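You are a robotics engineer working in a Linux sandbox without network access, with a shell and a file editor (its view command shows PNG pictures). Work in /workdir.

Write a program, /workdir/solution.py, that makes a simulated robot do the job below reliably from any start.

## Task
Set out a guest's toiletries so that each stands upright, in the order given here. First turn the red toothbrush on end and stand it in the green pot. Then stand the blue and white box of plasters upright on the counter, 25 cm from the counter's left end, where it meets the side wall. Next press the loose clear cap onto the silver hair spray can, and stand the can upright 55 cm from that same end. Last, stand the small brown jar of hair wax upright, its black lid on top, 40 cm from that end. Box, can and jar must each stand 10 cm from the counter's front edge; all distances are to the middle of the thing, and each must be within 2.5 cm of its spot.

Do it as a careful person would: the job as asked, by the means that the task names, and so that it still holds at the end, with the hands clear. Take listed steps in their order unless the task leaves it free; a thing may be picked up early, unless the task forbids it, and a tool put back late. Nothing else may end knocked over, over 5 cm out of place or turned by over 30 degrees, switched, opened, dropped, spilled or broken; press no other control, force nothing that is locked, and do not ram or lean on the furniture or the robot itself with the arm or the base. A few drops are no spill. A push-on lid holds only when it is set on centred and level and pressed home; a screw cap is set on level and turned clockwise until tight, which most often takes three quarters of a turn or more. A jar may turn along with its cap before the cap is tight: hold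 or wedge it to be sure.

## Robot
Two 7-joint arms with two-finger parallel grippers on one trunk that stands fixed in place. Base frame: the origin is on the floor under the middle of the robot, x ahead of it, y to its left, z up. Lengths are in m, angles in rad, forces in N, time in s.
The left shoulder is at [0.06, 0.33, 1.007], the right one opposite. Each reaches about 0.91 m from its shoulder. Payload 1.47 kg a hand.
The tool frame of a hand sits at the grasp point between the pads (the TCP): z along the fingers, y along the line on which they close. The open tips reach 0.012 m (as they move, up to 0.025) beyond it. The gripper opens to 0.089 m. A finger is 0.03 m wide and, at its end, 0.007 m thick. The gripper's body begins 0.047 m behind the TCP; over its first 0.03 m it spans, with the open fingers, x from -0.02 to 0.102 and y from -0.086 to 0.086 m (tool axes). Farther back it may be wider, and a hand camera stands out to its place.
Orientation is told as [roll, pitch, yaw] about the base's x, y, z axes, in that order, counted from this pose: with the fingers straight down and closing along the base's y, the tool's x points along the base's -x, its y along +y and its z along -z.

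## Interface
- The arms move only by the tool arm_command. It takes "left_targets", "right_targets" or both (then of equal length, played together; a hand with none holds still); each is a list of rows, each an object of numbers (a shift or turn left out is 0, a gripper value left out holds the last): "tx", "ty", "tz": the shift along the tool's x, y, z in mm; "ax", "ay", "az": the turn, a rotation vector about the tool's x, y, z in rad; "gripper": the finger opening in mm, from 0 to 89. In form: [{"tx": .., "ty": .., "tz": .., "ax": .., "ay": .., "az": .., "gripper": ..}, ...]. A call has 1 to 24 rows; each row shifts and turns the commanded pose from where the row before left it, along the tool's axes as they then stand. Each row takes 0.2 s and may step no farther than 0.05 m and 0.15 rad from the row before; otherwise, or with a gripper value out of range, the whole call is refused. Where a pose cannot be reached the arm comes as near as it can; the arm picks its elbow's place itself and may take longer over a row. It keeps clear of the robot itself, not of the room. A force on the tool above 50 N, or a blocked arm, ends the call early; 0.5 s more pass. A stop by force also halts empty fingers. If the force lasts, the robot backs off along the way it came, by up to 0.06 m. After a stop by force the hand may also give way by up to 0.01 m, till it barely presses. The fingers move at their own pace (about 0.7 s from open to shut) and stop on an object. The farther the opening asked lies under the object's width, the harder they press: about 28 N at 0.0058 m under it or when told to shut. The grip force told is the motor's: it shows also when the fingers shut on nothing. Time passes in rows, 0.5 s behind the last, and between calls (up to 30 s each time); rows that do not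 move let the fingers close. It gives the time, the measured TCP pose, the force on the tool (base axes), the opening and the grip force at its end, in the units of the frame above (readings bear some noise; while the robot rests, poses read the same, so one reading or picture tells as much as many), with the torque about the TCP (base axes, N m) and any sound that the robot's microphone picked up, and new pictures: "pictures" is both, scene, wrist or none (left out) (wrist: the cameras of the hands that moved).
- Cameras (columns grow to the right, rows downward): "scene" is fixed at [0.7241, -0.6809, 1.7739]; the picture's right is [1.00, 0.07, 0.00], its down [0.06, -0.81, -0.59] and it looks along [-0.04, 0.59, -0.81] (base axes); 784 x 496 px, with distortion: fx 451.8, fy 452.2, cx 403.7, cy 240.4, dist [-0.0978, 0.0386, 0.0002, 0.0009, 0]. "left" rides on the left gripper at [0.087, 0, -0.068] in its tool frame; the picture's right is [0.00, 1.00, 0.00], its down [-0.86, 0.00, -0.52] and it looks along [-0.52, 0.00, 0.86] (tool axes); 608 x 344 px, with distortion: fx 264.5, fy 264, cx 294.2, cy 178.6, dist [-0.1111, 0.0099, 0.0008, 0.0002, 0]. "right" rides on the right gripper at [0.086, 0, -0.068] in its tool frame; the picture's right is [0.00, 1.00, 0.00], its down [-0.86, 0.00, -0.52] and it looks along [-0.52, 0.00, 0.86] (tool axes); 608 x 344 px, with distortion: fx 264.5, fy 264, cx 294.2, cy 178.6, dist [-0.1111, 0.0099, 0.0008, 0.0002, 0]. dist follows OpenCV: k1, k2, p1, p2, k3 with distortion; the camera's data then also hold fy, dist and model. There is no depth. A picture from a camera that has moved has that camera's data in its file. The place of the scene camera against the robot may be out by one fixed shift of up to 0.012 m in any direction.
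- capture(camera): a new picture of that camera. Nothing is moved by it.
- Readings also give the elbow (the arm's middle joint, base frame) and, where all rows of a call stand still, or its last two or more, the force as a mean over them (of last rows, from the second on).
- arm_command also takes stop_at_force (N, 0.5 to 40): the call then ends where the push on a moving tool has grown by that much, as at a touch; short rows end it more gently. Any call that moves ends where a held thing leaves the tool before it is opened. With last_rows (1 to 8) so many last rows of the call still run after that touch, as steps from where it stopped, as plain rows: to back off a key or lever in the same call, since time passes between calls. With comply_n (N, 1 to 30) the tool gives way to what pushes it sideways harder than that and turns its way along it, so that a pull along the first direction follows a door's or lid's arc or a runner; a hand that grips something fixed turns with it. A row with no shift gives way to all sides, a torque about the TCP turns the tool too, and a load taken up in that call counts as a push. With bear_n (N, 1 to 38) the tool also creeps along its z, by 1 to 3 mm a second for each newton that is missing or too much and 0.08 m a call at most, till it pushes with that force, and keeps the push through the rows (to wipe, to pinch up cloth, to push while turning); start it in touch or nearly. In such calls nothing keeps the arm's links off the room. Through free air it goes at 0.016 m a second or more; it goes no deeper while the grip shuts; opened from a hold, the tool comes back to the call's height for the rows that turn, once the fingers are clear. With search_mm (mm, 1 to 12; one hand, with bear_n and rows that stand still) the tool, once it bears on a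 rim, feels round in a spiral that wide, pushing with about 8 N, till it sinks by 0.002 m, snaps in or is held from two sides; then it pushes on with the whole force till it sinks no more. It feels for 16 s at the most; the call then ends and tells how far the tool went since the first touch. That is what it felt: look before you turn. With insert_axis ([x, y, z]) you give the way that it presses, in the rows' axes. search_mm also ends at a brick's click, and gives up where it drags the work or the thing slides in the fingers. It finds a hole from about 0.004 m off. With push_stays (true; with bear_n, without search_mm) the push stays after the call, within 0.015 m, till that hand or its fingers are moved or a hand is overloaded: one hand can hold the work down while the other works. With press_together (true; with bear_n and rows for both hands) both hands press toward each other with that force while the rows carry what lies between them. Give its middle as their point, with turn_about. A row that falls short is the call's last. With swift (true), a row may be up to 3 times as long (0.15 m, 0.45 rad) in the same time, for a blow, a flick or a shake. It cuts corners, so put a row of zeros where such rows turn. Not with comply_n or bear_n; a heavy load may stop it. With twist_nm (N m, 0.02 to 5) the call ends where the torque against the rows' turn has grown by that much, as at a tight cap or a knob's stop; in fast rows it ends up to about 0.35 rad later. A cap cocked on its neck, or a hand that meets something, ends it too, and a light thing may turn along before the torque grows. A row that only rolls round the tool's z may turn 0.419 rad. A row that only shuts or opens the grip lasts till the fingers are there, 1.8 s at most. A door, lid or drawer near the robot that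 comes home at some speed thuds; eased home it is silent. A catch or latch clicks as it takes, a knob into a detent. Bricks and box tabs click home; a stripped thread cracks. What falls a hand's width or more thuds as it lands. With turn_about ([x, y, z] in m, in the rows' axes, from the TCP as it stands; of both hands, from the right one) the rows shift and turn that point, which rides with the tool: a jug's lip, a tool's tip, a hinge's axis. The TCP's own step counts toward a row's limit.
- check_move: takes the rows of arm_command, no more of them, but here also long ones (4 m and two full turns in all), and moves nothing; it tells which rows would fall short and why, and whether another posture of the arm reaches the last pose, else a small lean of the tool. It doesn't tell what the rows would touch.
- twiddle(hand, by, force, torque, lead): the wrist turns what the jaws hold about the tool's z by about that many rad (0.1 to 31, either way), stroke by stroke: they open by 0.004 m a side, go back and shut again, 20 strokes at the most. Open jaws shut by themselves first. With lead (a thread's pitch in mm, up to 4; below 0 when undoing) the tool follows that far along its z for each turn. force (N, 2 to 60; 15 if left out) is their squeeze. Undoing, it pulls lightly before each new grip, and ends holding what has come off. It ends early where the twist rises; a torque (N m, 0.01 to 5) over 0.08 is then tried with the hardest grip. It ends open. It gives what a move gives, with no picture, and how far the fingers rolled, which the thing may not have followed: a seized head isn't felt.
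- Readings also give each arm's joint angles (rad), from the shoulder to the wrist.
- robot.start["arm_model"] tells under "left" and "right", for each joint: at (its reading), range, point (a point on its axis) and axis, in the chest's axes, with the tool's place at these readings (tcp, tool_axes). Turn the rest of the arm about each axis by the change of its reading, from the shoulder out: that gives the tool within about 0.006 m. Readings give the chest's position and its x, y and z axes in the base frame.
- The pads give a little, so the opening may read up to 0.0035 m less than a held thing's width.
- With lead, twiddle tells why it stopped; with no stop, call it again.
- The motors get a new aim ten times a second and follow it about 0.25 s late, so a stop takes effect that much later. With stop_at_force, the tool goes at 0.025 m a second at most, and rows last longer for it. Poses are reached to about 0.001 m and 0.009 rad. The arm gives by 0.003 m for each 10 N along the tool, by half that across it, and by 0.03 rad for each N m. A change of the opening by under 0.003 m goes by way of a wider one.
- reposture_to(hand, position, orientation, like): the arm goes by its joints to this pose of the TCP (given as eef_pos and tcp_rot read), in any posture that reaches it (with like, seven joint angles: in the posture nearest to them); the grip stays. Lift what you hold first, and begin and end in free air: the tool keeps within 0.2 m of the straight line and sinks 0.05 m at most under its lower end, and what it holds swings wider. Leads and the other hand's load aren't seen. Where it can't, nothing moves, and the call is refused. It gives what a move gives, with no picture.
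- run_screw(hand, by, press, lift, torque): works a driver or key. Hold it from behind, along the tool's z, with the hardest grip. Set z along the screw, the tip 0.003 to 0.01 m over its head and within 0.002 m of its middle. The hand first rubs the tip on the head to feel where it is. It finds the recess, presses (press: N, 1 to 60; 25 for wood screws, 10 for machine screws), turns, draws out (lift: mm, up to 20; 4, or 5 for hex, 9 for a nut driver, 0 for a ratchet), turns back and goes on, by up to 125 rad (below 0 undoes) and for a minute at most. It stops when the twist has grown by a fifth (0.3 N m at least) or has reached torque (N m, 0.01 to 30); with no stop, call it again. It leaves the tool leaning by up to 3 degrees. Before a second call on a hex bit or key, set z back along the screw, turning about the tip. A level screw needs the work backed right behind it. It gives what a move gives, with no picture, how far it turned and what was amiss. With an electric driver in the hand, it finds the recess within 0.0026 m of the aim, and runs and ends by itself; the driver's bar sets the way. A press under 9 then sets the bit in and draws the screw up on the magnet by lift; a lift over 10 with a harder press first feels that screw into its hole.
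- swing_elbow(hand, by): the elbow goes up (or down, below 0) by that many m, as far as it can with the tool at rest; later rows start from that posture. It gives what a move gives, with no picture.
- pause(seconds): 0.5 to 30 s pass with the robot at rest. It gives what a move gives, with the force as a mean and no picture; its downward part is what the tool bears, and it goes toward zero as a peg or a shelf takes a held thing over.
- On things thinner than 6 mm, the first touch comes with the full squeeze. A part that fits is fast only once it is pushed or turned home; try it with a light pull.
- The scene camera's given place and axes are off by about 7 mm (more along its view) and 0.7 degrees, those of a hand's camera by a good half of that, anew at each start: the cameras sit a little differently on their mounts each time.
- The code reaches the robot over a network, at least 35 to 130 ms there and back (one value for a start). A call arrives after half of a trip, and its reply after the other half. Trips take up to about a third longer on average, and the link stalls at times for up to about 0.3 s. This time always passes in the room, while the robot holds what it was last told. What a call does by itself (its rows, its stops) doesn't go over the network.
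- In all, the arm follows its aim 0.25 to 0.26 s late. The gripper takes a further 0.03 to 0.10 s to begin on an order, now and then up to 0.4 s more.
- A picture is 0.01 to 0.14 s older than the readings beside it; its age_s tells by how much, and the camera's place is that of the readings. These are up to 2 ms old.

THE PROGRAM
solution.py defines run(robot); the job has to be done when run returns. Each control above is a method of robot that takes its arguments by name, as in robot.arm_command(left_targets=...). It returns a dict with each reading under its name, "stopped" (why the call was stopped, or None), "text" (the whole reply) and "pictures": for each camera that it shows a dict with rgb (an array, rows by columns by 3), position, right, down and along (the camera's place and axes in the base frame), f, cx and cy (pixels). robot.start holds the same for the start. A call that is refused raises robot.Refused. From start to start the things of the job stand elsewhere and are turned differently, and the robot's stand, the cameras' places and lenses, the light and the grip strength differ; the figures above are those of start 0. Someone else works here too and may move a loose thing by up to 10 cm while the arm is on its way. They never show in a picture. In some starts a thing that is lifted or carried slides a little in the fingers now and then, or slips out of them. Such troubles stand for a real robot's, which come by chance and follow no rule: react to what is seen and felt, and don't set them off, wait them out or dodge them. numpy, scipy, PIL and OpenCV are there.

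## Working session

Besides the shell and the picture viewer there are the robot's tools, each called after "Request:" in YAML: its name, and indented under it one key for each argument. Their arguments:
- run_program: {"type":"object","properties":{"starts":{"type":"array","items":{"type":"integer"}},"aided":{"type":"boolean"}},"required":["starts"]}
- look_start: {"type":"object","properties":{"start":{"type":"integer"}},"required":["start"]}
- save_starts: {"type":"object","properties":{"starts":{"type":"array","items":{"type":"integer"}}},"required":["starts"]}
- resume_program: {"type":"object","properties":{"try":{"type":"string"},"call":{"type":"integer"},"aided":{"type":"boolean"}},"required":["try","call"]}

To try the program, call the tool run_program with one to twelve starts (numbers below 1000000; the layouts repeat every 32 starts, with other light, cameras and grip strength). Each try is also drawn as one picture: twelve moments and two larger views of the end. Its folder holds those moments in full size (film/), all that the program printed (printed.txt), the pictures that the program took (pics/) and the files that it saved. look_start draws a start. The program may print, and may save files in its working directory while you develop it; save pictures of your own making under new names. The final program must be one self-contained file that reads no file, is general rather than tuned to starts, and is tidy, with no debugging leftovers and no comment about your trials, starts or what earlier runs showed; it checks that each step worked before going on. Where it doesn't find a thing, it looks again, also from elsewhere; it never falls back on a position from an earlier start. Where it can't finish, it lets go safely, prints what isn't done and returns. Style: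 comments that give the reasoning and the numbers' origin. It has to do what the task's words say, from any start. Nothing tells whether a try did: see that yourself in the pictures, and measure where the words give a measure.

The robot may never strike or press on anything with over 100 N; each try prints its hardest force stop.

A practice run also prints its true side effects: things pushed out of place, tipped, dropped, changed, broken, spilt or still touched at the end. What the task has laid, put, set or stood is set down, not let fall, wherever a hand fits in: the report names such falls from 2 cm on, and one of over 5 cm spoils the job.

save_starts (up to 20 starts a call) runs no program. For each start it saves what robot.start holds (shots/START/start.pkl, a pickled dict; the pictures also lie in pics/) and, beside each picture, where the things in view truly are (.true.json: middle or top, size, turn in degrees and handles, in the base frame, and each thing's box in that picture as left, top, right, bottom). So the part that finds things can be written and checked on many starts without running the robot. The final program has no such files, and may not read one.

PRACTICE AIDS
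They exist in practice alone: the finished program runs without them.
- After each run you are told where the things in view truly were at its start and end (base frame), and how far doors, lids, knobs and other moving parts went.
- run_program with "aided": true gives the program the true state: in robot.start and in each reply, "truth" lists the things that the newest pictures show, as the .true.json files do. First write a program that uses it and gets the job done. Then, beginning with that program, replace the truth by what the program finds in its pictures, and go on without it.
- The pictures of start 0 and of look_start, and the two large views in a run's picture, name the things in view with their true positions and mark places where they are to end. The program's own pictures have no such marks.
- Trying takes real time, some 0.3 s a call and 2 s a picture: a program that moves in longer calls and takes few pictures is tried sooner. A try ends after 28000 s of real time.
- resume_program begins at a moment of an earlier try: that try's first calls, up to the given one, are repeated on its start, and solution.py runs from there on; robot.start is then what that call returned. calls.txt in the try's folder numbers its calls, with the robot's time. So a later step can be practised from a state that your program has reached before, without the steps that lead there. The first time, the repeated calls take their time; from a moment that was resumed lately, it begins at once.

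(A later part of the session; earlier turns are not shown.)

```bash
cd /workdir/dev; cat parts/30_plan.py parts/40_view.py
```

```text
# ---------------------------------------------------------------------------
# Planning: many candidate routes are costed at once and the cheapest is taken
# ---------------------------------------------------------------------------

LEAST_CLEARANCE = 0.004     # twice what the calibrated cameras err by
EASY_CLEARANCE = 0.035      # more room than this earns nothing
LIFT = 0.015                # a thing rides this high over the counter, so a slip does little harm
HOVER = 0.03                # the tips wait this high over a thing for the last look
OVER_ALL = COUNTER_Z + 0.26  # with the TCP this high, the tips clear the capped can
HEADINGS = np.radians(np.arange(-180, 180, 15))


def carried_points(poses, balls):
    """Centres (3, ball, ...) of balls given in the tool frame, at any shape of poses."""
    axes = np.moveaxis(tool_axes(poses), (-1, -2), (0, 1)).astype(np.float32)
    points = np.swapaxes(np.tensordot(balls[:, :3].astype(np.float32), axes, 1), 0, 1)
    return points + np.moveaxis(poses[..., :3], -1, 0)[:, None].astype(np.float32)


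def least(distances, radii):
    """The least clearance of any ball, from the distances (ball, ...) of their centres."""
    return (distances - radii.astype(np.float32).reshape((-1,) + (1,) * (distances.ndim - 1))).min(0)


class Scene:
    """What a hand has to keep clear of. Its fingers may come close to the things in near.
    A plan for later is made with a reserve, so that it still works when its time comes."""

    def __init__(self, counter, things, other, near=(), reserve=False):
        self.counter, self.things, self.near = counter, list(things), near
        self.margin = 0.003 * reserve
        # The robot swings its elbow about once a joint nears its end, so 0.12 rad are kept in hand.
        self.joint_margin = 0.12 + 0.12 * reserve
        position, axes = other.measured()
        links, radii = other.arm.link_balls(other.arm.forward(other.joints[None])[0][0])
        self.other = (np.vstack([links, position - 0.06 * axes[:, 2], position - 0.17 * axes[:, 2]]),
                      np.r_[radii, 0.12, 0.08])

    def hand_clearance(self, poses, gap):
        balls = hand_balls(gap)
        points = carried_points(poses, balls)
        room = self.counter.room_distance(points)
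        # The fingers' height over the counter is set by the grasp itself.
        body = points[:, FINGER_BALLS:]
        close = self.counter.top_distance(body)
        for thing in self.things:
            if thing.name in self.near:
                close = np.minimum(close, thing.distance(body) + 0.01)
            else:
                room = np.minimum(room, thing.distance(points))
        return np.minimum(least(room, balls[:, 3]), least(close, balls[FINGER_BALLS:, 3])) - self.margin

    def load_clearance(self, poses, held):
        """The held thing's distance from other things, and its height over the counter."""
        balls = held.balls()
        points = carried_points(poses, balls)
        room = self.counter.room_distance(points)
        for thing in self.things:
            room = np.minimum(room, thing.distance(points))
        return least(room, balls[:, 3]) - self.margin, least(points[2], balls[:, 3]) - COUNTER_Z

    def arm_clearance(self, arm, joint_points):
        centres, radii = arm.link_balls(joint_points)
        points = np.moveaxis(centres, (-1, -2), (0, 1))
        room = np.minimum(self.counter.room_distance(points), self.counter.top_distance(points))
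        for thing in self.things:
            room = np.minimum(room, thing.distance(points))
        room = least(room, radii)
        # Toward the other arm, the hand counts as two more balls.
        points = np.concatenate([points, np.moveaxis(joint_points[..., 6:, :], (-1, -2), (0, 1))], 1)
        for centre, radius in zip(*self.other):
            apart = np.sqrt(sum((row - c) ** 2 for row, c in zip(points, centre))) - radius
            room = np.minimum(room, least(apart, np.r_[radii, 0.08, 0.08]))
        return room - 3 * self.margin


def tightness(clearance, begins_tight=True):
    """Cost of the clearances along paths. A path that begins too tight may not get tighter."""
    needed = np.minimum(LEAST_CLEARANCE, clearance[..., :1] - 0.002) if begins_tight else LEAST_CLEARANCE
    lack = np.clip(1 - clearance / EASY_CLEARANCE, 0, None) ** 2
    return np.where((clearance < needed).any(-1), np.inf, 3 * lack.max(-1) + 3 * lack.mean(-1))


def shape_cost(scene, routes, gap, held=None):
    """Cost of routes for the hand and its load alone: room, length and, if laden, height."""
    paths = subdivide(routes, 0.025, 0.25)
    legs = np.diff(routes, axis=1)
    cost = np.linalg.norm(legs[..., :3], axis=-1).sum(1) + 0.1 * np.abs(legs[..., 3:]).sum((1, 2))
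    cost += tightness(scene.hand_clearance(paths, gap))
    tips = paths[:, 1:, Z] - lowest_tip(paths[:, 1:, TILT], gap)
    cost[tips.min(1) < COUNTER_Z - 0.001] = np.inf
    if held is not None:
        room, height = scene.load_clearance(paths, held)
        from_edge, _ = scene.counter.measure(carried_points(paths, held.centre[None])[:, 0])
        too_low = height < np.minimum(0.006, np.minimum(height[:, :1], height[:, -1:]) - 0.002)
        # Should it slip out, it is to fall from low down and to topple onto the counter, not off it.
        cost += tightness(room) + 6 * height.mean(1) + 30 * np.clip(0.03 + held.half[2] - from_edge, 0, None).mean(1)
        cost[too_low.any(1)] = np.inf
    return cost


def arm_cost(scene, arm, joints, routes):
    """Cost of routes for the arm: reach, joint limits and room. Also the postures at their ends."""
    postures, points, misses = arm.follow(joints, subdivide(routes, 0.04, 0.2))
    spare = np.minimum(postures - arm.limits[:, 0], arm.limits[:, 1] - postures)
    # The elbow is stretched out at 0.4, and close to that it gains hardly any reach.
    spare[..., 3] = np.minimum(spare[..., 3], 0.7 * (postures[..., 3] - 0.43))
    # With the upper arm upright and joint 3 at a right angle, the elbow jumps to the side.
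    spare[..., 1] = np.minimum(spare[..., 1], np.hypot(postures[..., 1], np.cos(postures[..., 2])) - 0.35)
    spare = spare.min(-1)
    jumps = np.abs(np.diff(postures, axis=1, prepend=postures[:, :1])).max((1, 2))
    cramped = np.clip(0.5 - spare, 0, None)
    cost = tightness(scene.arm_clearance(arm, points)) + 2 * cramped[:, -1] + 2 * cramped.max(1) + jumps
    needed = np.minimum(scene.joint_margin, spare[:, :1] - 0.02)
    bad = (misses.max(1) > 0.004) | (jumps > 0.6) | (spare < needed).any(1)
    return np.where(bad, np.inf, cost), postures[:, -1]


def rank_routes(scene, hand, joints, routes, cost, gap, held=None, tails=None):
    """Feasible routes as (cost, index, end posture), cheapest first. The arm must also
    manage the tails, which are further waypoints where the load meets its support."""
    order = np.argsort(cost)
    order = order[np.isfinite(cost[order])]
    ranked = []
    for first in range(0, len(order), 200):
        batch = order[first:first + 200]
        total = cost[batch] + shape_cost(scene, routes[batch], gap, held)
        batch, total = batch[np.isfinite(total)], total[np.isfinite(total)]
        if len(batch):
            whole = routes[batch] if tails is None else np.concatenate([routes[batch], tails[batch]], 1)
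            extra, ends = arm_cost(scene, hand.arm, joints, whole)
            ranked += [entry for entry in zip(total + extra, batch, ends) if np.isfinite(entry[0])]
        # Costs only add up, so candidates that are dear from the outset cannot win any more.
        if ranked and (first >= 600 or cost[order[first:first + 201][-1]] > min(r[0] for r in ranked) - 1.0):
            break
    return sorted(ranked, key=lambda entry: entry[0])


def unwound(hand, joints, pose, goals):
    """The goals with their headings turned by whole turns to keep joint 7 within its range."""
    def bearing(p):
        return np.arctan2(p[..., Y] - hand.shoulder[1], p[..., X] - hand.shoulder[0])
    # Joint 7 reads about the heading counted from the arm's bearing; the arms are mirror images.
    now = joints[6] * (1 if hand.side == "left" else -1)
    now += wrap(pose[HEADING] - bearing(pose) - now)
    goals = goals.copy()
    goals[:, HEADING] = (pose[HEADING] + wrap(goals[:, HEADING] - bearing(goals)) - now
                         + bearing(goals) - bearing(pose))
    return goals


def arches(pose, goals, heights):
    """Routes from a pose to each goal that rise to a height, cross over and sink.
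    Returns them with the index of each one's goal."""
    routes, index = [], []
    for height in heights:
        rise, cross = np.tile(pose, (len(goals), 1)), goals.copy()
        rise[:, Z] = np.maximum(pose[Z], height)
        cross[:, Z] = np.maximum(goals[:, Z], height)
        routes.append(np.stack([np.tile(pose, (len(goals), 1)), rise, cross, goals], 1))
        index.append(np.arange(len(goals)))
    return np.concatenate(routes), np.concatenate(index)


def detours(pose, goals, count=800):
    """Routes by way of two scattered poses, for an arm that cannot rise straight from where it is."""
    scatter = np.random.default_rng(0)
    index = scatter.integers(len(goals), size=count)
    first, second = scatter.uniform(-1, 1, (2, count, 6)) * [0.09, 0.09, 0.06, 0.5, 0.5, 0]
    first = raised(pose + first * scatter.uniform(0.3, 1, (count, 1)), 0.04)
    second += first + scatter.uniform(0.2, 0.8, (count, 1)) * (goals[index] - first)
    cross = goals[index]
    second[:, Z], cross[:, Z] = np.maximum([second[:, Z], cross[:, Z]], OVER_ALL)
    return np.stack([np.tile(pose, (count, 1)), first, second, cross, goals[index]], 1), index


def plan_travel(scene, hand, goals, cost, gap, tails=None):
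    """Ways for an empty hand to any of the goals: (cost, goal's index, route, end posture).
    It goes over everything if it can, since things may be moved while it is on its way."""
    wound = unwound(hand, hand.joints, hand.pose, goals)
    for routes, index in (arches(hand.pose, wound, [OVER_ALL, OVER_ALL + 0.06]),
                          arches(hand.pose, wound, [COUNTER_Z, COUNTER_Z + 0.16]),
                          detours(hand.pose, wound)):
        ends = None if tails is None else (tails + (wound - goals)[:, None])[index]
        ranked = rank_routes(scene, hand, hand.joints, routes, cost[index], gap, tails=ends)
        if ranked:
            return [(total, index[i], routes[i], end) for total, i, end in ranked]
    return []


def withdrawn(poses, held):
    """Where the open hand goes from a thing that it has set down: straight up, or back along
    the fingers if the thing stands far above them."""
    axes = tool_axes(poses)
    tall = apply(axes, held.centre)[..., Z] + held.half[2] * np.abs(apply(axes, held.up)[..., Z]) > 0.04
    away = np.where(tall[..., None], -0.07 * axes[..., 2], 0.06 * UP)
    return poses + np.concatenate([away, 0 * away], -1)


def plan_carry(scene, hand, joints, pose, held, gap, ends, cost, rise, near=()):
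    """The best way to carry a held thing to rise above any of the end poses, or None.
    Returns (cost, route, end pose). On the way down the fingers may come close to near."""
    ends = unwound(hand, joints, pose, ends)
    descent = subdivide(np.stack([raised(ends, rise), ends, withdrawn(ends, held)], 1), 0.02, 1)
    scene.near, kept = near, scene.near
    cost = cost + tightness(scene.hand_clearance(descent, min(gap + 0.025, OPEN)), begins_tight=False)
    scene.near = kept
    cost += tightness(scene.load_clearance(raised(ends, rise)[:, None], held)[0], begins_tight=False)
    best = np.argsort(cost)[:24]
    best = best[np.isfinite(cost[best])]
    if not len(best):
        return None
    ends, cost = ends[best], cost[best]
    goals = raised(ends, rise)
    lifted = raised(pose, max(0.0, LIFT - scene.load_clearance(pose, held)[1]))
    routes, index = [], []
    way = goals[:, :2] - pose[:2]
    sideways = unit(way) @ [[0, 1], [-1, 0]]
    # The middle waypoint lies part of the way along, perhaps to one side; the thing gets
    # there at the height of the lift or higher, and with none or all of its turning done.
    for along, aside, extra in product((0.0, 0.5), (0, -0.06, 0.06, -0.13, 0.13), (0, 0.04, 0.08, 0.13, 0.23)):
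        for climb_first, turned in ((True, 0.5), (False, 0.0), (False, 1.0)):
            if climb_first and not extra or along == 0 and aside == 0 and not climb_first and not turned:
                continue
            first = np.tile(raised(lifted, extra * climb_first), (len(goals), 1))
            middle = lifted + turned * (goals - lifted)
            middle[:, :2] = pose[:2] + along * way + aside * sideways
            middle[:, Z] = lifted[Z] + extra
            last = goals.copy()
            last[:, Z] = np.maximum(goals[:, Z], middle[:, Z])
            routes.append(np.stack([np.tile(pose, (len(goals), 1)), first, middle, last, goals], 1))
            index.append(np.c_[np.arange(len(goals)), np.full(len(goals), 6 * abs(aside) + 6 * extra)])
    routes, (index, detour) = np.concatenate(routes), np.concatenate(index).T
    index = index.astype(int)
    tails = np.stack([ends, withdrawn(ends, held)], 1)[index]
    ranked = rank_routes(scene, hand, joints, routes, cost[index] + detour, gap, held, tails)
    if not ranked:
        return None
    total, i, _ = ranked[0]
    return total, routes[i], ends[index[i]]


def holding_poses(held, places, floor=COUNTER_Z, lean=0.0):
    """Poses, for each place and heading, that hold a thing with its lowest point at the floor's
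    height and its middle over the place: upright, or after a further tilt by lean."""
    # At tilt t the vertical is (sin t, 0, -cos t) in the tool frame.
    poses = np.zeros((len(HEADINGS), 6))
    poses[:, HEADING] = HEADINGS
    poses[:, TILT] = wrap(np.arctan2(held.up[0], -held.up[2]) + lean)
    axes = tool_axes(poses)
    poses[:, :3] = (floor + held.moved(0, axes[0]).depth()) * UP - axes @ held.centre
    return (poses + np.pad(np.atleast_2d(places), ((0, 0), (0, 4)))[:, None]).reshape(-1, 6)


@dataclass
class Grasp:
    pose: np.ndarray
    width: float      # of the thing between the pads
    held: Thing       # the thing in the tool frame once the fingers are shut
    cost: float

    @property
    def opening(self):
        """15 mm of play on each side, but less for the thin brush: the hand is slimmer then."""
        return min(self.width + min(0.03, 1.7 * self.width), OPEN)


def grasps_of(thing, into):
    """Ways to take hold of a thing, standing or lying, to bring it into another or onto the counter."""
    found = []

    def add(point, heading, tilt, width, cost, roll=0.0, gripped=thing):
        pose = np.r_[point, heading, tilt, roll]
        # The tips stay 2 mm off the counter.
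        pose[Z] = max(pose[Z], COUNTER_Z + 0.002 + lowest_tip(tilt, width))
        found.append(Grasp(pose, width, gripped.seen_from(pose[:3], tool_axes(pose)), cost))

    top = thing.centre + thing.depth() * UP
    if abs(thing.up[2]) < 0.7:
        # Lying: the fingers lean toward its foot, so they still point down once it stands.
        # To keep off a neighbour, the hand can shift along the thing or roll round it.
        along = np.arctan2(thing.up[1], thing.up[0])
        width = 2 * thing.half[0 if abs(thing.axes[2, 0]) < 0.7 else 1]
        offset = {"box": 0.02, "can": 0.0, "capped": 0.0}.get(thing.name, 0.005)
        leans, shifts, rolls = np.arange(0, 51, 10), (0, -0.01, 0.01), (0,) if thing.name == "box" else (0, -0.15, 0.15)
        if thing.name == "brush" and into:
            # By the neck, which stays above the pot's rim. It lies so low that the tips have to be level.
            width, offset, leans, shifts, rolls = 0.009, 0.038, (0, 10), (0, -0.01), (0,)
        elif thing.name == "brush":
            # To be laid elsewhere, the thick handle will do.
            offset, leans, shifts = -0.04, np.arange(-40, 41, 10), (0, -0.018, 0.018, -0.036, 0.036)
        for lean, shift, roll in product(np.radians(leans), shifts, rolls):
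            point, cost = thing.centre + (offset + shift) * thing.up, 60 * abs(shift) + 6 * abs(roll)
            for heading, tilt in ((along, -lean), (along + np.pi, lean)):
                back = -tool_axes([0, 0, 0, heading, tilt, roll])[:, 2]
                if thing.name == "brush":
                    # Only the tips get hold of it, and the more firmly the flatter they meet the counter.
                    add(point + 0.017 * back, heading, tilt, width, cost + 6 * abs(lean) + 20 * abs(roll), roll)
                else:
                    add(point + 0.005 * back, heading, tilt, width, cost + 2 * (lean - 0.6) ** 2, roll)
    elif thing.name == "box":
        # Across its thickness. Beside the wall the hand can shift along the box, lean along it,
        # or roll, which tips the box over its lower edge a little as the fingers shut.
        level = thing.axes[:, 0] * [1, 1, 0]
        for flip, tilt, shift, roll in product((0, np.pi), np.radians(np.arange(-40, 41, 10)),
                                               (0, -0.011, 0.011, -0.022, 0.022), np.radians([0, -9, 9])):
            heading = np.arctan2(level[1], level[0]) + flip
            lean = turn(2, heading) @ turn(0, roll) @ turn(2, -heading)
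            hinge = np.r_[thing.centre[:2], COUNTER_Z] - np.sign(roll) * thing.half[1] * turn(2, heading)[:, 1]
            tipped = thing.moved(hinge - lean @ hinge, lean)
            point = hinge + lean @ (top - 0.010 * UP + shift * unit(level) - hinge)
            add(point, heading, tilt, 2 * thing.half[1],
                1.2 * abs(tilt) + 30 * abs(shift) + 8 * abs(roll), roll, tipped)
    else:
        # Round things from any side; the bare can only by its body, well under the button.
        under_top = {"can": 0.085, "jar": 0.012}.get(thing.name, 0.014)
        tilts = [60, 75, 90] if thing.name == "can" else [0, 12, 24, 36, 48]
        for heading, tilt in product(HEADINGS, np.radians(tilts)):
            add(top - under_top * UP, heading, tilt, 2 * thing.half[0], 1.5 * tilt)
    return found


# ---------------------------------------------------------------------------
# Pictures: edges and colours, and each camera's true place on its hand
# ---------------------------------------------------------------------------

CANVAS = (760, 420)     # holds a hand camera's picture once its distortion is taken out
EDGE_FLOOR = 10.0       # an edge counts half where its slope, squared, is so many times the grain's


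def blurred(image, sigma):
    return cv2.GaussianBlur(image, (0, 0), sigma)


def edge_field(level, tints):
    """Per pixel, the direction of the edge there as (cos, sin) of twice its normal's angle.
    The length is near 1 on the ridge of any edge well above the grain, faint or strong, so
    the clear cap counts as much as the black lid. Soft shadows are filtered out."""
    # Tints are grainier than the level of brightness and get more blur.
    sharp = np.dstack([blurred(level, 1.0) - blurred(level, 3.5), blurred(tints, 1.6) - blurred(tints, 6.0)])
    gx, gy = cv2.Sobel(sharp, -1, 1, 0), cv2.Sobel(sharp, -1, 0, 1)
    grain = np.median(np.hypot(gx[90:-130:3, 150:-150:3], gy[90:-130:3, 150:-150:3]), axis=(0, 1)) + 1e-4
    gx, gy = gx / grain, gy / grain
    xx, yy, xy = (blurred(cv2.transform(product_, np.ones((1, 3))), 0.7) for product_ in (gx * gx, gy * gy, gx * gy))
    return np.dstack([xx - yy, 2 * xy]) / (cv2.dilate(xx + yy, np.ones((9, 9))) + EDGE_FLOOR)[..., None]


def sample(image, pixels):
    """Values of an image at pixels (..., 2), interpolated; zero outside."""
    flat = np.clip(pixels, -9, 9999).astype(np.float32).reshape(-1, 2)
    rows = np.zeros((len(flat) // 1024 + 1, 1024, 2), np.float32)     # remap takes only so many columns
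    rows.reshape(-1, 2)[:len(flat)] = flat
    values = cv2.remap(image, rows, None, cv2.INTER_LINEAR)
    return values.reshape((-1,) + image.shape[2:])[:len(flat)].reshape(pixels.shape[:-1] + image.shape[2:])


def edge_support(field, begin, end):
    """How well the field's edges run along short pieces of line given in pixels (1 at best)."""
    dx, dy = np.moveaxis(end - begin, -1, 0)
    values = sample(field, (begin + end) / 2)
    return (values[..., 0] * (dy * dy - dx * dx) - values[..., 1] * 2 * dx * dy) / (dx * dx + dy * dy + 1e-9)


def climb(score, start, steps, rounds):
    """Maximise a score of many parameter sets at once, by a pattern search that halves its steps."""
    pattern = np.array(list(product((0, -1, 1), repeat=len(steps)))) * steps
    best = np.array(start, float)
    for _ in range(rounds):
        for _ in range(6):
            choice = np.argmax(score(best + pattern))
            best = best + pattern[choice]
            if choice == 0:
                break
        pattern = pattern / 2
    return best


class View:
    """A hand camera's picture, undistorted, with the camera's place and the hand's."""

    def __init__(self, picture, tool, gap, mount=None):
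        self.tool, self.gap, self.focal = tool, gap, float(picture["f"])
        self.position, self.axes = picture["position"], np.array([picture[k] for k in ("right", "down", "along")]).T
        if mount is not None:
            self.position, self.axes = self.remounted(mount)
        lens = np.array([[picture["f"], 0, picture["cx"]], [0, picture["fy"], picture["cy"]], [0, 0, 1]])
        ideal = np.array([[self.focal, 0, CANVAS[0] / 2], [0, self.focal, CANVAS[1] / 2], [0, 0, 1]])
        u, v = cv2.initUndistortRectifyMap(lens, np.array(picture["dist"]), None, ideal, CANVAS, cv2.CV_32FC1)
        height, width = picture["rgb"].shape[:2]
        inside = (u > 2) & (u < width - 3) & (v > 2) & (v < height - 3)
        rgb = cv2.remap(picture["rgb"].astype(np.float32), u, v, cv2.INTER_CUBIC, borderMode=cv2.BORDER_REFLECT)
        # The counter is the largest pale surface in view: its colour is taken as grey of level 1.
        pixels = rgb[inside][::7]
        pale = pixels[pixels.sum(1) > np.percentile(pixels.sum(1), 45)]
        self.rgb = np.maximum(rgb, 0) / np.median(pale, axis=0)
        red, green, blue = np.moveaxis(self.rgb, -1, 0)
        self.level = (red + green + blue) / 3
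        tints = np.dstack([red - green, (red + green) / 2 - blue])
        self.edges = edge_field(self.level, tints) * inside[..., None]
        level = blurred(self.level, 1.0)[..., None]
        self.colours = np.dstack([level, blurred(tints, 1.0) / (level + 0.05)])
        self.shown = inside.astype(np.float32)
        for side in (-1, 1):
            # Each finger hides a block, and its knuckle a wider one behind it.
            for thickness, front, back in ((0.010, 0.001, 0.045), (0.024, 0.042, 0.060)):
                corners = lattice((-0.016, 0.016), side * (gap / 2 + np.array([0, thickness])),
                                  tip_reach(gap) - np.array([front, back]))
                hull = cv2.convexHull(self.project(tool[0] + corners @ tool[1].T).astype(np.int32))
                cv2.fillConvexPoly(self.shown, hull, 0)
        self.shown = cv2.erode(self.shown, np.ones((5, 5)))
        self.made = {}

    def hide(self, centres, radii):
        """Leave out what these balls cover."""
        depths = (centres - self.position) @ self.axes[:, 2]
        for pixel, radius, depth in zip(self.project(centres), radii, depths):
            if depth > 0.05:
                cv2.circle(self.shown, tuple(pixel.astype(int).tolist()), int(radius / depth * self.focal), 0, -1)

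    def field(self, blur):
        if blur not in self.made:
            self.made[blur] = blurred(self.edges, blur)
        return self.made[blur]

    def colour(self, name):
        """Per pixel: whether it shows the colour, and whether it shows the room at all."""
        if name not in self.made:
            hits = np.any([cv2.inRange(self.colours, *span) for span in COLOURS[name]], axis=0).astype(np.float32)
            if name == "blue":
                hits = cv2.dilate(hits, np.ones((7, 7)))     # much of the blue is thin print
            self.made[name] = np.dstack([hits * self.shown, self.shown])
        return self.made[name]

    def remounted(self, mounts):
        """The camera's position and axes for mounts (..., 4): its place in the tool frame and
        a turn about the line of sight to the TCP."""
        position, axes = self.tool
        spin = Rotation.from_rotvec(mounts[..., 3:] * unit(position - self.position)).as_matrix()
        return position + mounts[..., :3] @ axes.T, spin @ self.axes

    def pixels(self, local):
        """Pixels of points (..., 3) in the camera's frame; those behind it land outside the picture."""
        return local[..., :2] / np.maximum(local[..., 2:], 1e-4) * self.focal + np.float32(CANVAS) / 2

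    def project(self, points):
        return self.pixels((points - self.position) @ self.axes)


def calibrated(view):
    """The camera's mount, from the outline of the open fingers against a pale ground.
    The given place is off by some 4 mm, which is too much for setting on the cap."""
    inner, pieces = view.gap / 2, []
    # The outline's straight edges in the tool frame, measured in the hand cameras' pictures:
    # the finger's back in two steps, its end, the pad's end and the pad's far edge.
    for begin, end in (((0.016, inner + 0.0070, 0.010), (0.016, inner + 0.0070, -0.005)),
                       ((0.016, inner + 0.0081, -0.010), (0.016, inner + 0.0081, -0.026)),
                       ((0.016, inner + 0.002, 0.0091), (0.016, inner + 0.006, 0.0091)),
                       ((0.013, inner, 0.0097), (-0.010, inner, 0.0097)),
                       ((-0.0135, inner, 0.008), (-0.0135, inner, -0.015))):
        for side in (-1, 1):
            pieces.append(np.linspace(begin, end, 9) * [1, side, 1])
    points = view.tool[0] + np.concatenate(pieces) @ view.tool[1].T
    # Only edges with a black side count.
    field = view.edges * (cv2.erode(view.level, np.ones((7, 7))) < 0.3)[..., None]

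    def score(mounts, field):
        positions, axes = view.remounted(mounts)
        pixels = view.pixels((points - positions[:, None]) @ axes).reshape(len(mounts), len(pieces), -1, 2)
        return edge_support(field, pixels[:, :, :-1], pixels[:, :, 1:]).mean((1, 2))

    given = (view.position - view.tool[0]) @ view.tool[1]
    mounts = lattice(*(x + np.arange(-0.0135, 0.014, 0.0015) for x in given), [0.0])
    mount = mounts[np.argmax(score(mounts, blurred(field, 2.0)))]
    field = blurred(field, 1.0)
    mount = climb(lambda mounts: score(mounts, field), mount, [0.001, 0.001, 0.001, 0.008], 5)
    return mount, score(mount[None], field)[0]
```

```bash
cd /workdir/dev; cat parts/41_shapes.py
```

```text
# ---------------------------------------------------------------------------
# Finding things: their outlines and colours are tried at many places in the pictures
# ---------------------------------------------------------------------------

GRID = 0.009        # spacing of the places tried: about five pixels from a hand's height
SWING = 0.22        # spacing of the turns tried
# Scores of a fit. A thing in plain view gets 0.25 to 0.5; a false fit seldom gets over 0.2.
SURE, LIKELY, GONE = 0.27, 0.19, 0.10


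def outline(name, profile, sides=20, clear=False):
    """The edges of a thing that is round (or, with 4 sides, the box), from its profile of
    (height over its foot, radius). Each row holds an edge piece's two ends, the normals of
    the two faces that meet there, and whether it shows when none, one or both face the camera."""
    angles = (np.arange(sides) + 0.5) * 2 * np.pi / sides
    section = np.c_[np.cos(angles), np.sin(angles)]
    if sides == 4:
        section = np.sign(section) * HALF[name][:2]
    rings = np.array([np.c_[section * radius, np.full(sides, z - HALF[name][2])] for z, radius in profile])
    ahead = np.roll(rings, -1, 1)
    normals = unit(np.cross(ahead[1:] - rings[:-1], rings[1:] - ahead[:-1]))
    middles = (rings[1:] + rings[:-1] + ahead[1:] + ahead[:-1]) / 4
    rows = []
    for i, k in product(range(len(profile) - 1), range(sides)):
        joins = [(rings[i + 1, k], (i, k - 1))] + ([(ahead[i, k], (i - 1, k))] if i else [])
        for end, other in joins:
            bend = normals[i, k] @ normals[other]
            bulges = normals[i, k] @ (middles[other] - middles[i, k]) < -1e-9
            sharp = bend < 0.8
            shows = (sharp and clear, bulges, sharp)
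            ends = np.linspace(rings[i, k], end, int(np.linalg.norm(end - rings[i, k]) / 0.013) + 2)
            if any(shows):
                rows += [(a, b, normals[i, k], normals[other], shows) for a, b in zip(ends[:-1], ends[1:])]
    return np.array(rows, np.float32)


# The profiles were measured in the hand cameras' pictures. The can's dome ends in a collar and the button.
OUTLINES = {
    "pot": outline("pot", [(0, 0), (0, 0.036), (0.0995, 0.039), (0.0995, 0.035), (0.09, 0.035)]),
    "box": outline("box", [(0, 0), (0, 0.97), (0.1045, 0.97), (0.1045, 0)], sides=4),
    "jar": outline("jar", [(0, 0), (0.001, 0.026), (0.056, 0.026), (0.056, 0.0278), (0.0715, 0.0278), (0.0715, 0)]),
    "cap": outline("cap", [(0, 0), (0, 0.0256), (0.0593, 0.025), (0.0593, 0)], clear=True),
    "can": outline("can", [(0, 0), (0, 0.023), (0.165, 0.023), (0.175, 0.020), (0.184, 0.0135), (0.189, 0.0135),
                           (0.189, 0.0076), (0.2035, 0.0076), (0.2035, 0)]),
    "capped": outline("capped", [(0, 0), (0, 0.023), (0.151, 0.023), (0.151, 0.0256), (0.2103, 0.025), (0.2103, 0)]),
    # Of the brush only the head's half, as that tells which way round it lies.
    "brush": outline("brush", [(0.075, 0.0067), (0.115, 0.0036), (0.148, 0.003), (0.16, 0.006), (0.188, 0.006)], sides=12),
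    "handle": outline("handle", [(0.027, 0.0068), (0.055, 0.0076), (0.075, 0.0067), (0.093, 0.0052)], sides=12),
}

# Colours as ranges of level, redness and yellowness, with the counter as (1, 0, 0).
COLOURS = {
    "red": [((0.1, 0.40, 0.1), (1.2, 2.0, 1.0))],
    # The pot's inside is too dark to look green.
    "green": [((0.05, -0.25, -0.07), (1.2, -0.045, 0.08)), ((0.04, -0.25, 0.03), (0.28, 0.03, 0.2))],
    "blue": [((0.2, -0.8, -1.5), (1.4, 0.0, -0.13))],
    "black": [((0.05, -0.02, -0.03), (0.6, 0.12, 0.10))],
    "silver": [((0.35, -0.045, -0.05), (1.15, 0.025, 0.05))],
    "white": [((0.7, -0.05, -0.07), (3.0, 0.03, 0.09))],
    "bright": [((1.12, -0.05, -0.07), (3.0, 0.03, 0.09))],
    "grey": [((0.1, -0.05, -0.07), (1.05, 0.03, 0.09))],
    "clear": [((0.4, -0.025, 0.025), (1.7, 0.035, 0.11))],
}


def patch(name, colour, share, heights, radius, face=0):
    """Points within a thing, or on its front (1) or back (-1) face, spread over some heights,
    of which a share should show in a colour."""
    along = np.interp(np.linspace(0, len(heights) - 1, 12), range(len(heights)), heights) - HALF[name][2]
    around = np.arange(12) * 2.4       # the golden angle spreads them evenly
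    points = np.c_[np.cos(around), np.sin(around), along] * [radius, min(radius, 0.6 * HALF[name][1]), 1]
    if face:
        points[:, 1] = face * HALF[name][1]
    return colour, share, points.astype(np.float32)


# The box has a blue field at the foot of its front, a bar code at the foot of its back and
# blue print on its top.
PATCHES = {
    "pot": [patch("pot", "green", 0.7, (0.01, 0.09), 0.028)],
    "box": [patch("box", "blue", 0.2, (0.005, 0.03, 0.104, 0.104), 0.022), patch("box", "white", 0.2, (0.02, 0.1), 0.03)],
    "box, face up": [patch("box", "blue", 0.9, (0.008, 0.04), 0.025, 1), patch("box", "white", 0.6, (0.08, 0.1), 0.025, 1)],
    "box, face down": [patch("box", "bright", 0.9, (0.035, 0.06), 0.025, -1), patch("box", "grey", 0.7, (0.014, 0.024), 0.012, -1)],
    "jar": [patch("jar", "black", 0.8, (0.062, 0.07), 0.02)],
    "cap": [patch("cap", "clear", 0.75, (0.01, 0.055), 0.018)],
    "can": [patch("can", "silver", 0.7, (0.02, 0.16), 0.014), patch("can", "white", 0.5, (0.196, 0.203), 0.004)],
    "capped": [patch("capped", "silver", 0.6, (0.01, 0.11), 0.014), patch("capped", "clear", 0.25, (0.17, 0.21), 0.02)],
    "brush": [patch("brush", "red", 0.95, (0.03, 0.091), 0.001), patch("brush", "white", 0.5, (0.1, 0.14), 0.001)],
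    "handle": [patch("handle", "red", 0.95, (0.029, 0.091), 0.001)],
}


def in_camera(view, centres, axes):
    return ((centres - view.position) @ view.axes).astype(np.float32), (view.axes.T @ axes).astype(np.float32)


def visible_edges(view, edges, centres, axes):
    """For a thing at many places: the place of each edge piece that shows, and its ends in pixels."""
    centres, axes = in_camera(view, centres, axes)
    eye = -(centres[:, None] @ axes)[:, 0]
    facing = sum((eye @ edges[:, k].T > (edges[:, 0] * edges[:, k]).sum(1)).astype(np.int8) for k in (2, 3))
    place, piece = np.nonzero(edges[np.arange(len(edges)), 4, facing])
    ends = view.pixels(edges[piece, :2] @ transposed(axes[place]) + centres[place, None])
    return place, ends[:, 0], ends[:, 1]


def edge_score(views, name, centres, axes, blur):
    """The share of the outline that the pictures bear out, and the share of it in view."""
    support, seen, whole = np.zeros((3, len(centres)))
    for view in views:
        place, begin, end = visible_edges(view, OUTLINES[name], centres, axes)
        # Pieces seen end on have no direction and count less.
        weight = np.minimum(np.hypot(*(end - begin).T) / 5, 1)
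        shown = weight * sample(view.shown, (begin + end) / 2)
        support += np.bincount(place, shown * edge_support(view.field(blur), begin, end), len(centres))
        seen += np.bincount(place, shown, len(centres))
        whole += np.bincount(place, weight, len(centres)) / len(views)
    # A scrap of outline proves little, so what is out of view counts half against it.
    return support / (np.maximum(seen, (seen + whole) / 2) + 1e-6), seen / (whole + 1e-6)


def colour_score(views, name, centres, axes):
    """1 where all of a thing's patches show their colours, down to 0. Its first patch has to be
    in view; any other that is not gives a half."""
    score = np.ones(len(centres))
    local = [in_camera(view, centres, axes) for view in views]
    if name == "box" and abs(axes[0, 2, 1]) > 0.9:
        name = "box, face up" if axes[0, 2, 1] > 0 else "box, face down"
    for k, (colour, share, points) in enumerate(PATCHES[name]):
        hits, seen = sum(sample(view.colour(colour), view.pixels(points @ transposed(turned) + shifted[:, None])).sum(1)
                         for view, (shifted, turned) in zip(views, local)).T
        score *= np.minimum((hits / share + 0.5) / (seen + 1) if k else (hits / share + 0.2) / np.maximum(seen, 4), 1)
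    return score


def search(views, name, placed, trials, steps, trust=0.0):
    """The best fit of a thing and its score. placed turns parameters into centres and axes;
    the trials are parameters on a lattice with the given steps. Its colours get at least trust."""
    def edges(trials, blur):
        return edge_score(views, name, *placed(trials), blur)[0]

    def colours(trials):
        return np.concatenate([np.maximum(colour_score(views, name, *placed(trials[k:k + 20000])), trust)
                               for k in range(0, len(trials), 20000)])

    def fine(trials):
        return edges(trials, 0.6) * colours(trials)

    # Colour is cheap and thins the field; blurred edges thin it further.
    colour = colours(trials)
    kept = np.argsort(-colour)[:int(np.clip((colour > 0.6 * colour.max()).sum(), 50, 6000))]
    trials = trials[kept[np.argsort(-edges(trials[kept], 3.0) * colour[kept])[:60]]]
    trials = (trials[:, None] + lattice(*np.outer(steps, [-1 / 3, 0, 1 / 3]))).reshape(-1, len(steps))
    rough = edges(trials, 1.5) * colours(trials)
    fits = []
    for _ in range(3):
        start = trials[np.argmax(rough)]
        rough[np.all(np.abs(trials - start) <= steps, axis=1)] = -1
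        fit = climb(fine, start, np.divide(steps, 8), 3)[None]
        fits.append((fine(fit)[0], fit))
    score, fit = max(fits, key=lambda entry: entry[0])
    centres, axes = placed(fit)
    return Thing(name, centres[0], axes[0]), score


def fit_on_counter(views, thing, places, swing=np.pi, trust=0.0):
    """Fit a thing, resting as it does, at one of the places and turned by up to swing either way."""
    def placed(trials):
        centres = np.c_[trials[:, :2], np.full(len(trials), thing.centre[2])]
        return centres, turn(2, trials[:, 2:].sum(1)) @ thing.axes

    if abs(thing.up[2]) > 0.9:
        if thing.name != "box":
            return search(views, thing.name, placed, places, [GRID, GRID], trust)
        swing = min(swing, np.pi / 2)     # half a turn leaves its outline as it was
    yaws = np.arange(-round(swing / SWING), round(swing / SWING) + 1) * SWING
    trials = np.c_[np.repeat(places, len(yaws), 0), np.tile(yaws, len(places))]
    return search(views, thing.name, placed, trials, [GRID, GRID, SWING], trust)


def fit_in_hand(views, held, tool):
    """The held cap or brush as the pictures show it, in the tool frame. Between the pads it is
    most apt to slide along its own axis; the thin brush may also be knocked askew."""
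    def placed(trials):
        """From the slide along its axis, the slide across it and the turn about the closing line."""
        spin = turn(1, trials[:, 2])
        centres = apply(spin, held.centre + trials[:, :2] @ [held.up, np.cross(held.up, [0, 1, 0])])
        return tool[0] + centres @ tool[1].T, tool[1] @ spin @ held.axes

    name = "handle" if held.name == "brush" else held.name
    centres, axes = placed(lattice(np.arange(-44, 45) * 0.0005, [0], [0]))
    scores = edge_score(views, name, centres, axes, 0.6)[0]
    if held.name == "brush":    # the cap's colour tells nothing, as the fingers show through it
        scores *= colour_score(views, name, centres, axes)
    best = Thing(name, centres[np.argmax(scores)], axes[0]) if scores.max() > GONE else held.moved(*tool)
    if held.name == "brush":
        slides = np.arange(-5, 6) * 0.005
        askew, score = search(views, name, placed, lattice(slides, slides, np.arange(-14, 15) * 0.1), [0.005, 0.005, 0.1])
        if score > max(1.6 * scores.max(), SURE):
            # The far camera's error alone can put the foot 13 mm to the side; then only the slide is taken.
            was = held.moved(*tool)
            aside = np.linalg.norm(np.cross(was.up, askew.centre - askew.half[2] * askew.up - was.centre))
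            best = askew if aside > 0.016 else was.moved((askew.centre - was.centre) @ was.up * was.up, np.eye(3))
    return replace(best.seen_from(*tool), name=held.name)


def fit_in_pot(views, pot):
    """Fit the brush in the pot, by where its foot stands and where it passes the rim."""
    def placed(trials):
        up = unit(np.c_[trials[:, 2:] - trials[:, :2], np.full(len(trials), 2 * HALF["pot"][2] - POT_FLOOR)])
        across = unit(np.cross(up, [1.0, 0, 0]))
        feet = np.c_[pot.centre[:2] + trials[:, :2], np.full(len(trials), COUNTER_Z + POT_FLOOR)]
        return feet + HALF["brush"][2] * up, np.stack([across, np.cross(up, across), up], -1)

    trials = lattice(*[np.arange(-2, 3) * 0.013] * 2, *[np.arange(-5, 6) * 0.0065] * 2)
    inside = np.maximum(np.hypot(*trials[:, :2].T), np.hypot(*trials[:, 2:].T)) < 0.034
    brush, score = search(views, "brush", placed, trials[inside], [0.013, 0.013, 0.0065, 0.0065])
    return brush, 2 * score     # the pot hides half of it


def outline_is_there(view, thing):
    """Whether the outline alone fits within 4 mm of its place; colours fail where a thing is cut off."""
    centres = thing.centre + lattice(*np.outer([0.002, 0.002], range(-2, 3)), [0])
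    return edge_score([view], thing.name, centres, np.tile(thing.axes, (len(centres), 1, 1)), 0.6)[0].max() > 0.13


def exposure(view, thing, others):
    """The share of a thing that is in the picture and not behind others."""
    points = thing.balls()[:, :3]
    rays = points.T[..., None] + (view.position - points).T[..., None] * np.linspace(0.04, 1, 25)
    free = np.ones(len(points), bool)
    for other in others:
        free &= other.distance(rays).min(-1) > 0
    return np.mean(free * sample(view.shown, view.project(points)))


def find_counter(views):
    """The front edge is the line across the robot's front that has the pale top behind it and
    the darker floor or cupboard before it. The side wall's foot runs square to it from its end."""
    def along(measure, starts, directions, lengths):
        """The mean of a measure over what the pictures show of lines at the counter's height."""
        points = starts[:, None] + directions[:, None] * lengths[:, None]
        points = np.dstack([points, np.full(points.shape[:2], COUNTER_Z)])
        total, seen = 0, 0
        for view in views:
            values, shown = measure(view, points)
            total, seen = total + (shown * values).sum(1), seen + shown.sum(1)
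        return total / (seen + len(lengths))

    def edges(view, points):
        pixels = view.project(points)
        return (edge_support(view.field(1.5), pixels[:, :-1], pixels[:, 1:]),
                sample(view.shown, (pixels[:, 1:] + pixels[:, :-1]) / 2))

    def contrast(view, points):
        """The top has a level of about 1; all that lies before it is darker by 0.3 or more."""
        pixels = np.array([view.project(points + [x, 0, 0]) for x in (0.02, -0.015, -0.04)])
        behind, *before = sample(view.level, pixels)
        return (np.clip((behind - 0.6) / 0.25, 0, 1) * np.clip((behind - np.maximum(*before)) / 0.25, 0, 1),
                sample(view.shown, pixels).prod(0))

    def fronts(trials):
        return trials[:, :1] * [1, 0], turn(2, trials[:, 1])[:, :2, 1], np.linspace(-0.3, 0.4, 60)

    trials = lattice(np.arange(0.2, 0.6, 0.003), np.arange(-0.15, 0.151, 0.01))
    rough = trials[np.argmax(along(edges, *fronts(trials)) * along(contrast, *fronts(trials)))]
    ahead, yaw = climb(lambda trials: along(edges, *fronts(trials)), rough, [0.001, 0.004], 3)
    inward, leftward = turn(2, yaw)[:2, :2].T
    corners = [ahead, 0] + np.arange(0.25, 0.8, 0.001)[:, None] * leftward
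    # The foremost 0.27 m of the top are bare of the sink, the cloth and other straight things.
    wall = along(edges, corners, inward[None], np.linspace(0.01, 0.27, 30))
    # The joints of the wall's tiles run the same way, but the front edge does not end at them.
    before, beyond = (along(contrast, corners, leftward[None], np.linspace(0, reach, 20)) for reach in (-0.2, 0.2))
    wall *= np.clip((before - beyond) / 0.3, 0, 1)
    return Counter(corners[np.argmax(wall)], yaw), wall.max()
```

```bash
cd /workdir/dev; cat parts/50_world.py
```

```text
# ---------------------------------------------------------------------------
# What is where: kept up to date from the hands' cameras
# ---------------------------------------------------------------------------

MOVED_BY = 0.12     # someone may move a thing by 10 cm


class Trouble(Exception):
    """Something did not go as planned; the step is begun anew from what is seen now."""


class Stuck(Exception):
    """The job cannot be finished."""


def aimed(eyes, target):
    """Poses that put a hand's camera at each of the eyes and aim it at the target. The camera
    rides at [0.087, 0, -0.068] in the tool frame and looks back past the fingers by 0.54 rad."""
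    x, y, z = (eyes - target).T
    poses = np.c_[eyes, np.arctan2(y, x), 0.54 - np.arctan2(np.hypot(x, y), z), 0 * z]
    poses[:, :3] -= apply(tool_axes(poses), [0.087, 0, -0.068])
    return poses


class World:
    def __init__(self, robot):
        self.robot = robot
        readings = dict(robot.start)
        self.hands = [Hand(robot, side, readings) for side in ("left", "right")]
        self.counter = None
        self.things = {}        # all that rests on the counter, and the brush in the pot
        self.slant = {}         # from how far off and how flatly each was measured
        self.missing = set()    # not where they were last seen
        self.faint = set()      # once taken for gone though they had not moved
        self.surveyed = False   # from then on, a missing thing may have fallen any way up

    @property
    def potted(self):
        return "brush" in self.things and "brush" not in self.missing and self.things["brush"].up[2] > 0.5

    def other(self, hand):
        return self.hands[1 - self.hands.index(hand)]

    def scene(self, hand, without=(), **options):
        things = [thing for name, thing in self.things.items() if name not in without]
        return Scene(self.counter, things, self.other(hand), **options)

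    def view(self, hand, picture=None):
        picture = picture or self.robot.capture(camera=hand.side)["pictures"][hand.side]
        if hand.mount is None and hand.gap > OPEN - 0.002:
            mount, score = calibrated(View(picture, hand.measured(), hand.gap))
            hand.mount = mount if score > 0.3 else None     # the whole outline gets about 0.5
        view = View(picture, hand.measured(), hand.gap, hand.mount)
        view.hide(*self.other(hand).balls())
        return view

    def travel(self, hand, goals, cost):
        """Take an empty hand to one of the goals. False if it has no way to any."""
        ways = plan_travel(self.scene(hand), hand, goals, cost, hand.gap)
        arrived = bool(ways) and hand.move(ways[0][2][1:]) is None
        if hand.twisted and hand.pose[Z] > OVER_ALL + 0.05:     # that manoeuvre may dip by 0.05 m
            hand.straighten()
        return arrived

    def overhead(self, hand, y, from_edge=0.14):
        """Bring a hand's camera straight over the counter, about there, 0.45 m up."""
        shifts = lattice([0, -0.05, -0.1], [0, -0.06, 0.06], [0, 0.05], [0, -0.4, 0.4], [0], [0])
        goals = shifts + [self.counter.corner[0] + from_edge - 0.04, y, COUNTER_Z + 0.345, 0, 0.5, 0]
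        return self.travel(hand, goals, np.abs(shifts) @ [20, 20, 20, 2, 0, 0])

    def stand_by(self, hand):
        """Take a hand out of the other's way, to where it watches the other's half of the counter."""
        left = hand.side == "left"
        eyes = lattice([0.32, 0.26, 0.2], [0.38, 0.32] if left else [-0.52, -0.58], [1.23, 1.29])
        goals = aimed(eyes, np.r_[self.counter.place(0.13, 0.8 if left else 0.42), COUNTER_Z])
        if np.linalg.norm(goals[:, :3] - hand.pose[:3], axis=1).min() > 0.01:
            self.travel(hand, goals, 5 * np.linalg.norm(eyes - eyes[0], axis=1))

    def watch(self, hand, name):
        """Bring a free hand's camera to where it sees a thing past the other arm and the other things."""
        target = self.things[name].centre
        bearing, height, distance = lattice(HEADINGS, (0.5, 0.7, 0.9, 1.1), (0.45, 0.55, 0.38)).T
        rays = distance[:, None] * (turn(2, bearing) @ turn(1, -height))[:, :, 0]
        points = target + rays[:, None] * np.linspace(0.2, 1, 15)[:, None]
        centres, radii = self.other(hand).balls()
        room = (np.linalg.norm(points[..., None, :] - centres, axis=-1) - radii).min((1, 2))
        for thing in self.things.values():
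            if thing.name != name:
                room = np.minimum(room, thing.distance(points.T).min(0))
        # From the other hand's side it also sees best how that one's load has slid.
        cost = 2 * np.abs(np.cos(bearing - self.other(hand).pose[HEADING]))
        cost += 20 * np.abs(distance - 0.47) + 200 * np.clip(0.05 - room, 0, None)
        self.travel(hand, aimed(target + rays, target), cost)

    def free_places(self, name, places):
        """Those of the places that are on the counter and not within another thing."""
        points = np.c_[places, np.full(len(places), COUNTER_Z + 0.02)].T
        free = (self.counter.measure(points)[0] > 0) & (self.counter.room_distance(points) > 0.01)
        for other in self.things.values():
            if other.name not in (name, "brush") and other.name not in self.missing:
                free &= other.distance(points) > 0.003
        return places[free]

    def note(self, thing, views):
        """Take over a measured place, unless a better look has told the same more exactly."""
        name, old = thing.name, self.things.get(thing.name)
        # An error in a line of sight tells the more, the longer and the flatter that line is.
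        rays = np.array([view.position - thing.centre for view in views])
        slant = np.min((rays ** 2).sum(1) / np.maximum(rays[:, Z], 0.05))
        self.missing.discard(name)
        moved = old is None or np.linalg.norm(thing.centre - old.centre) > 0.004 + 0.025 * slant
        if moved or slant < max(0.3, 1.1 * self.slant.get(name, np.inf)):
            self.things[name], self.slant[name] = thing, slant
            if name == "pot" and self.potted:
                self.things["brush"] = self.things["brush"].moved(thing.centre - old.centre, np.eye(3))

    def shows(self, view, name):
        """The share of a thing that the view should show. The can shows through the clear cap."""
        thing = self.things[name]
        loads = [hand.held.moved(*hand.measured()) for hand in self.hands if hand.held]
        others = [other for other in [*self.things.values(), *loads]
                  if other.name != name and (name, other.name) != ("can", "cap")]
        return exposure(view, thing, others) * (np.linalg.norm(thing.centre - view.position) < 0.7)

    def track(self, view, expected=None):
        """Check each thing that the view should show, and the expected one if it shows part of it.
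        Returns the names of those that are borne out."""
        seen = set()
        for name, thing in list(self.things.items()):
            shown = self.shows(view, name)
            if name == "brush" and thing.up[2] > 0.5 or shown < (0.3 if name == expected else 0.75):
                continue
            distance = np.linalg.norm(thing.centre - view.position)
            # A fallen box may hide its colours, so in its known place a good outline has to do.
            trust = 0.65 * (name == "box" and not thing.upright)
            fit, score = fit_on_counter([view], thing, thing.centre[None, :2], 0, trust)
            if score < SURE or name == expected:
                # With outline and colours still about its old place, it has at most been nudged.
                there = outline_is_there(view, thing)
                steps = round((0.027 if there and score > GONE else MOVED_BY) / GRID)
                reach = np.arange(-steps, steps + 1) * GRID
                places = self.free_places(name, thing.centre[:2] + lattice(reach, reach))
                rival, better = fit_on_counter([view], thing, places)
                if better > max(SURE if there else LIKELY + 0.03, score + 0.07):
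                    fit, score = rival, better
            if score > LIKELY:
                self.note(fit, [view])
                seen.add(name)
            elif name in self.faint:
                seen |= {name} if score > GONE else set()
            elif score < GONE and shown > 0.75 and 0.2 < distance < 0.5 and not outline_is_there(view, thing):
                self.missing.add(name)
        return seen

    def look(self, hand, expected=None):
        """Look with both cameras and return the views, the working hand's first. If neither
        bears out the expected thing, the other hand goes where it has a better view."""
        other = self.other(hand)
        own, second = self.view(hand), self.view(other)
        seen = self.track(second) | self.track(own, expected)
        if expected and expected not in seen:
            self.watch(other, expected)
            second = self.view(other)
            if expected not in self.track(second, expected):
                self.missing.add(expected)
        return own, second

    def search_counter(self, views, name):
        """The best fit of a thing anywhere on the counter's front part, in the ways it may rest."""
        lying = resting(name, turn(1, np.pi / 2))
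        ways = [(lying if name == "brush" else resting(name, np.eye(3)), 1.0)]
        places = self.counter.place(*lattice(np.arange(0, 0.42, GRID), np.arange(0.01, 1.2, GRID)).T)
        if self.surveyed and name not in ("brush", "pot"):
            # The outlines of these are much alike, so the likelier ones get the benefit of a doubt.
            ways += [(lying, 0.9)]
            ways += [(resting(name, turn(0, lean)), 0.9) for lean in LYING if name == "box"]
            ways += [(resting(name, turn(1, np.pi)), 0.75)] if name == "jar" else []
        places = self.free_places(name, places)
        # So does a place near the last known one, over a chance likeness among the things at the back.
        far = np.zeros(len(places), bool)
        if name in self.things:
            far = np.linalg.norm(places - self.things[name].centre[:2], axis=1) > 0.2
        fits = [(*fit_on_counter(views, thing, some), weight * doubt) for thing, weight in ways
                for some, doubt in ((places[~far], 1.0), (places[far], 0.75)) if len(some)]
        if self.surveyed and name == "brush":
            fits.append((*fit_in_pot(views, self.things["pot"]), 1.0))
        return max(((thing, score * weight) for thing, score, weight in fits), key=lambda fit: fit[1])

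    def join_cap(self, views):
        """If the can fits better with the cap on than without, the two are one thing from now on."""
        can = self.things["can"]
        (_, bare), (capped, score) = (fit_on_counter(views, resting(name, can.axes), can.centre[None, :2], 0)
                                      for name in ("can", "capped"))
        if score < max(bare, LIKELY):
            return False
        del self.things["can"], self.things["cap"]
        self.missing -= {"can", "cap"}
        self.note(capped, views)
        return True

    def find(self, views, names):
        """Search the views for these things. Returns whether none is missing any more."""
        for name in names:
            if name == "cap" and self.surveyed and self.join_cap(views):
                continue
            thing, score = self.search_counter(views, name)
            self.missing.add(name)
            if score > LIKELY:
                self.slant.pop(name, None)
                self.note(thing, views)
        return not self.missing

    def find_missing(self):
        """Look from one place after another, nearest first, until nothing is missing."""
        if not self.missing:
            return
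        lost = [self.things[name] for name in self.missing if name in self.things]
        middle = np.mean([thing.centre[Y] for thing in lost]) if lost else 0.0
        measured = [thing for thing in lost if thing.name in self.slant]
        if "capped" in self.missing:
            # A fall may have knocked the cap off.
            capped = self.things.pop("capped")
            self.things.update(can=replace(capped, name="can"), cap=replace(capped, name="cap"))
            self.missing ^= {"capped", "can", "cap"}
        views = []
        for aside, from_edge in ((0.1, 0.14), (-0.1, 0.14), (0, 0.26), (0, 0.04), (0.3, 0.2), (-0.3, 0.2)):
            y = min(middle + aside, self.counter.corner[1] - 0.2)
            hand = self.hands[0 if y > -0.12 else 1]
            if abs(self.other(hand).pose[Y] - y) < 0.35:
                self.stand_by(self.other(hand))
            if self.overhead(hand, y, from_edge):
                views.append(self.view(hand))
                if len(views) > 1 and self.find(views[-2:], sorted(self.missing)):
                    self.faint |= {old.name for old in measured if old.name in self.things
                                   and np.linalg.norm(self.things[old.name].centre - old.centre) < 0.008}
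                    return
        raise Stuck("cannot find the " + " and the ".join(sorted(self.missing)))

    def survey(self):
        """Find the counter and the things, from where the hands start and from three more places."""
        views = [self.view(hand, self.robot.start["pictures"][hand.side]) for hand in self.hands]
        self.counter, _ = find_counter(views)
        left, right = self.hands
        for hand, y in ((right, -0.34), (left, 0.04), (left, 0.26)):
            if self.overhead(hand, y):
                views.append(self.view(hand))
        self.counter, score = find_counter(views)
        if score < GONE:
            raise Stuck("cannot find the counter's front edge and the side wall")
        self.find(views, ["pot", "jar", "box", "can", "cap", "brush"])
        self.find_missing()
        self.surveyed = True
```

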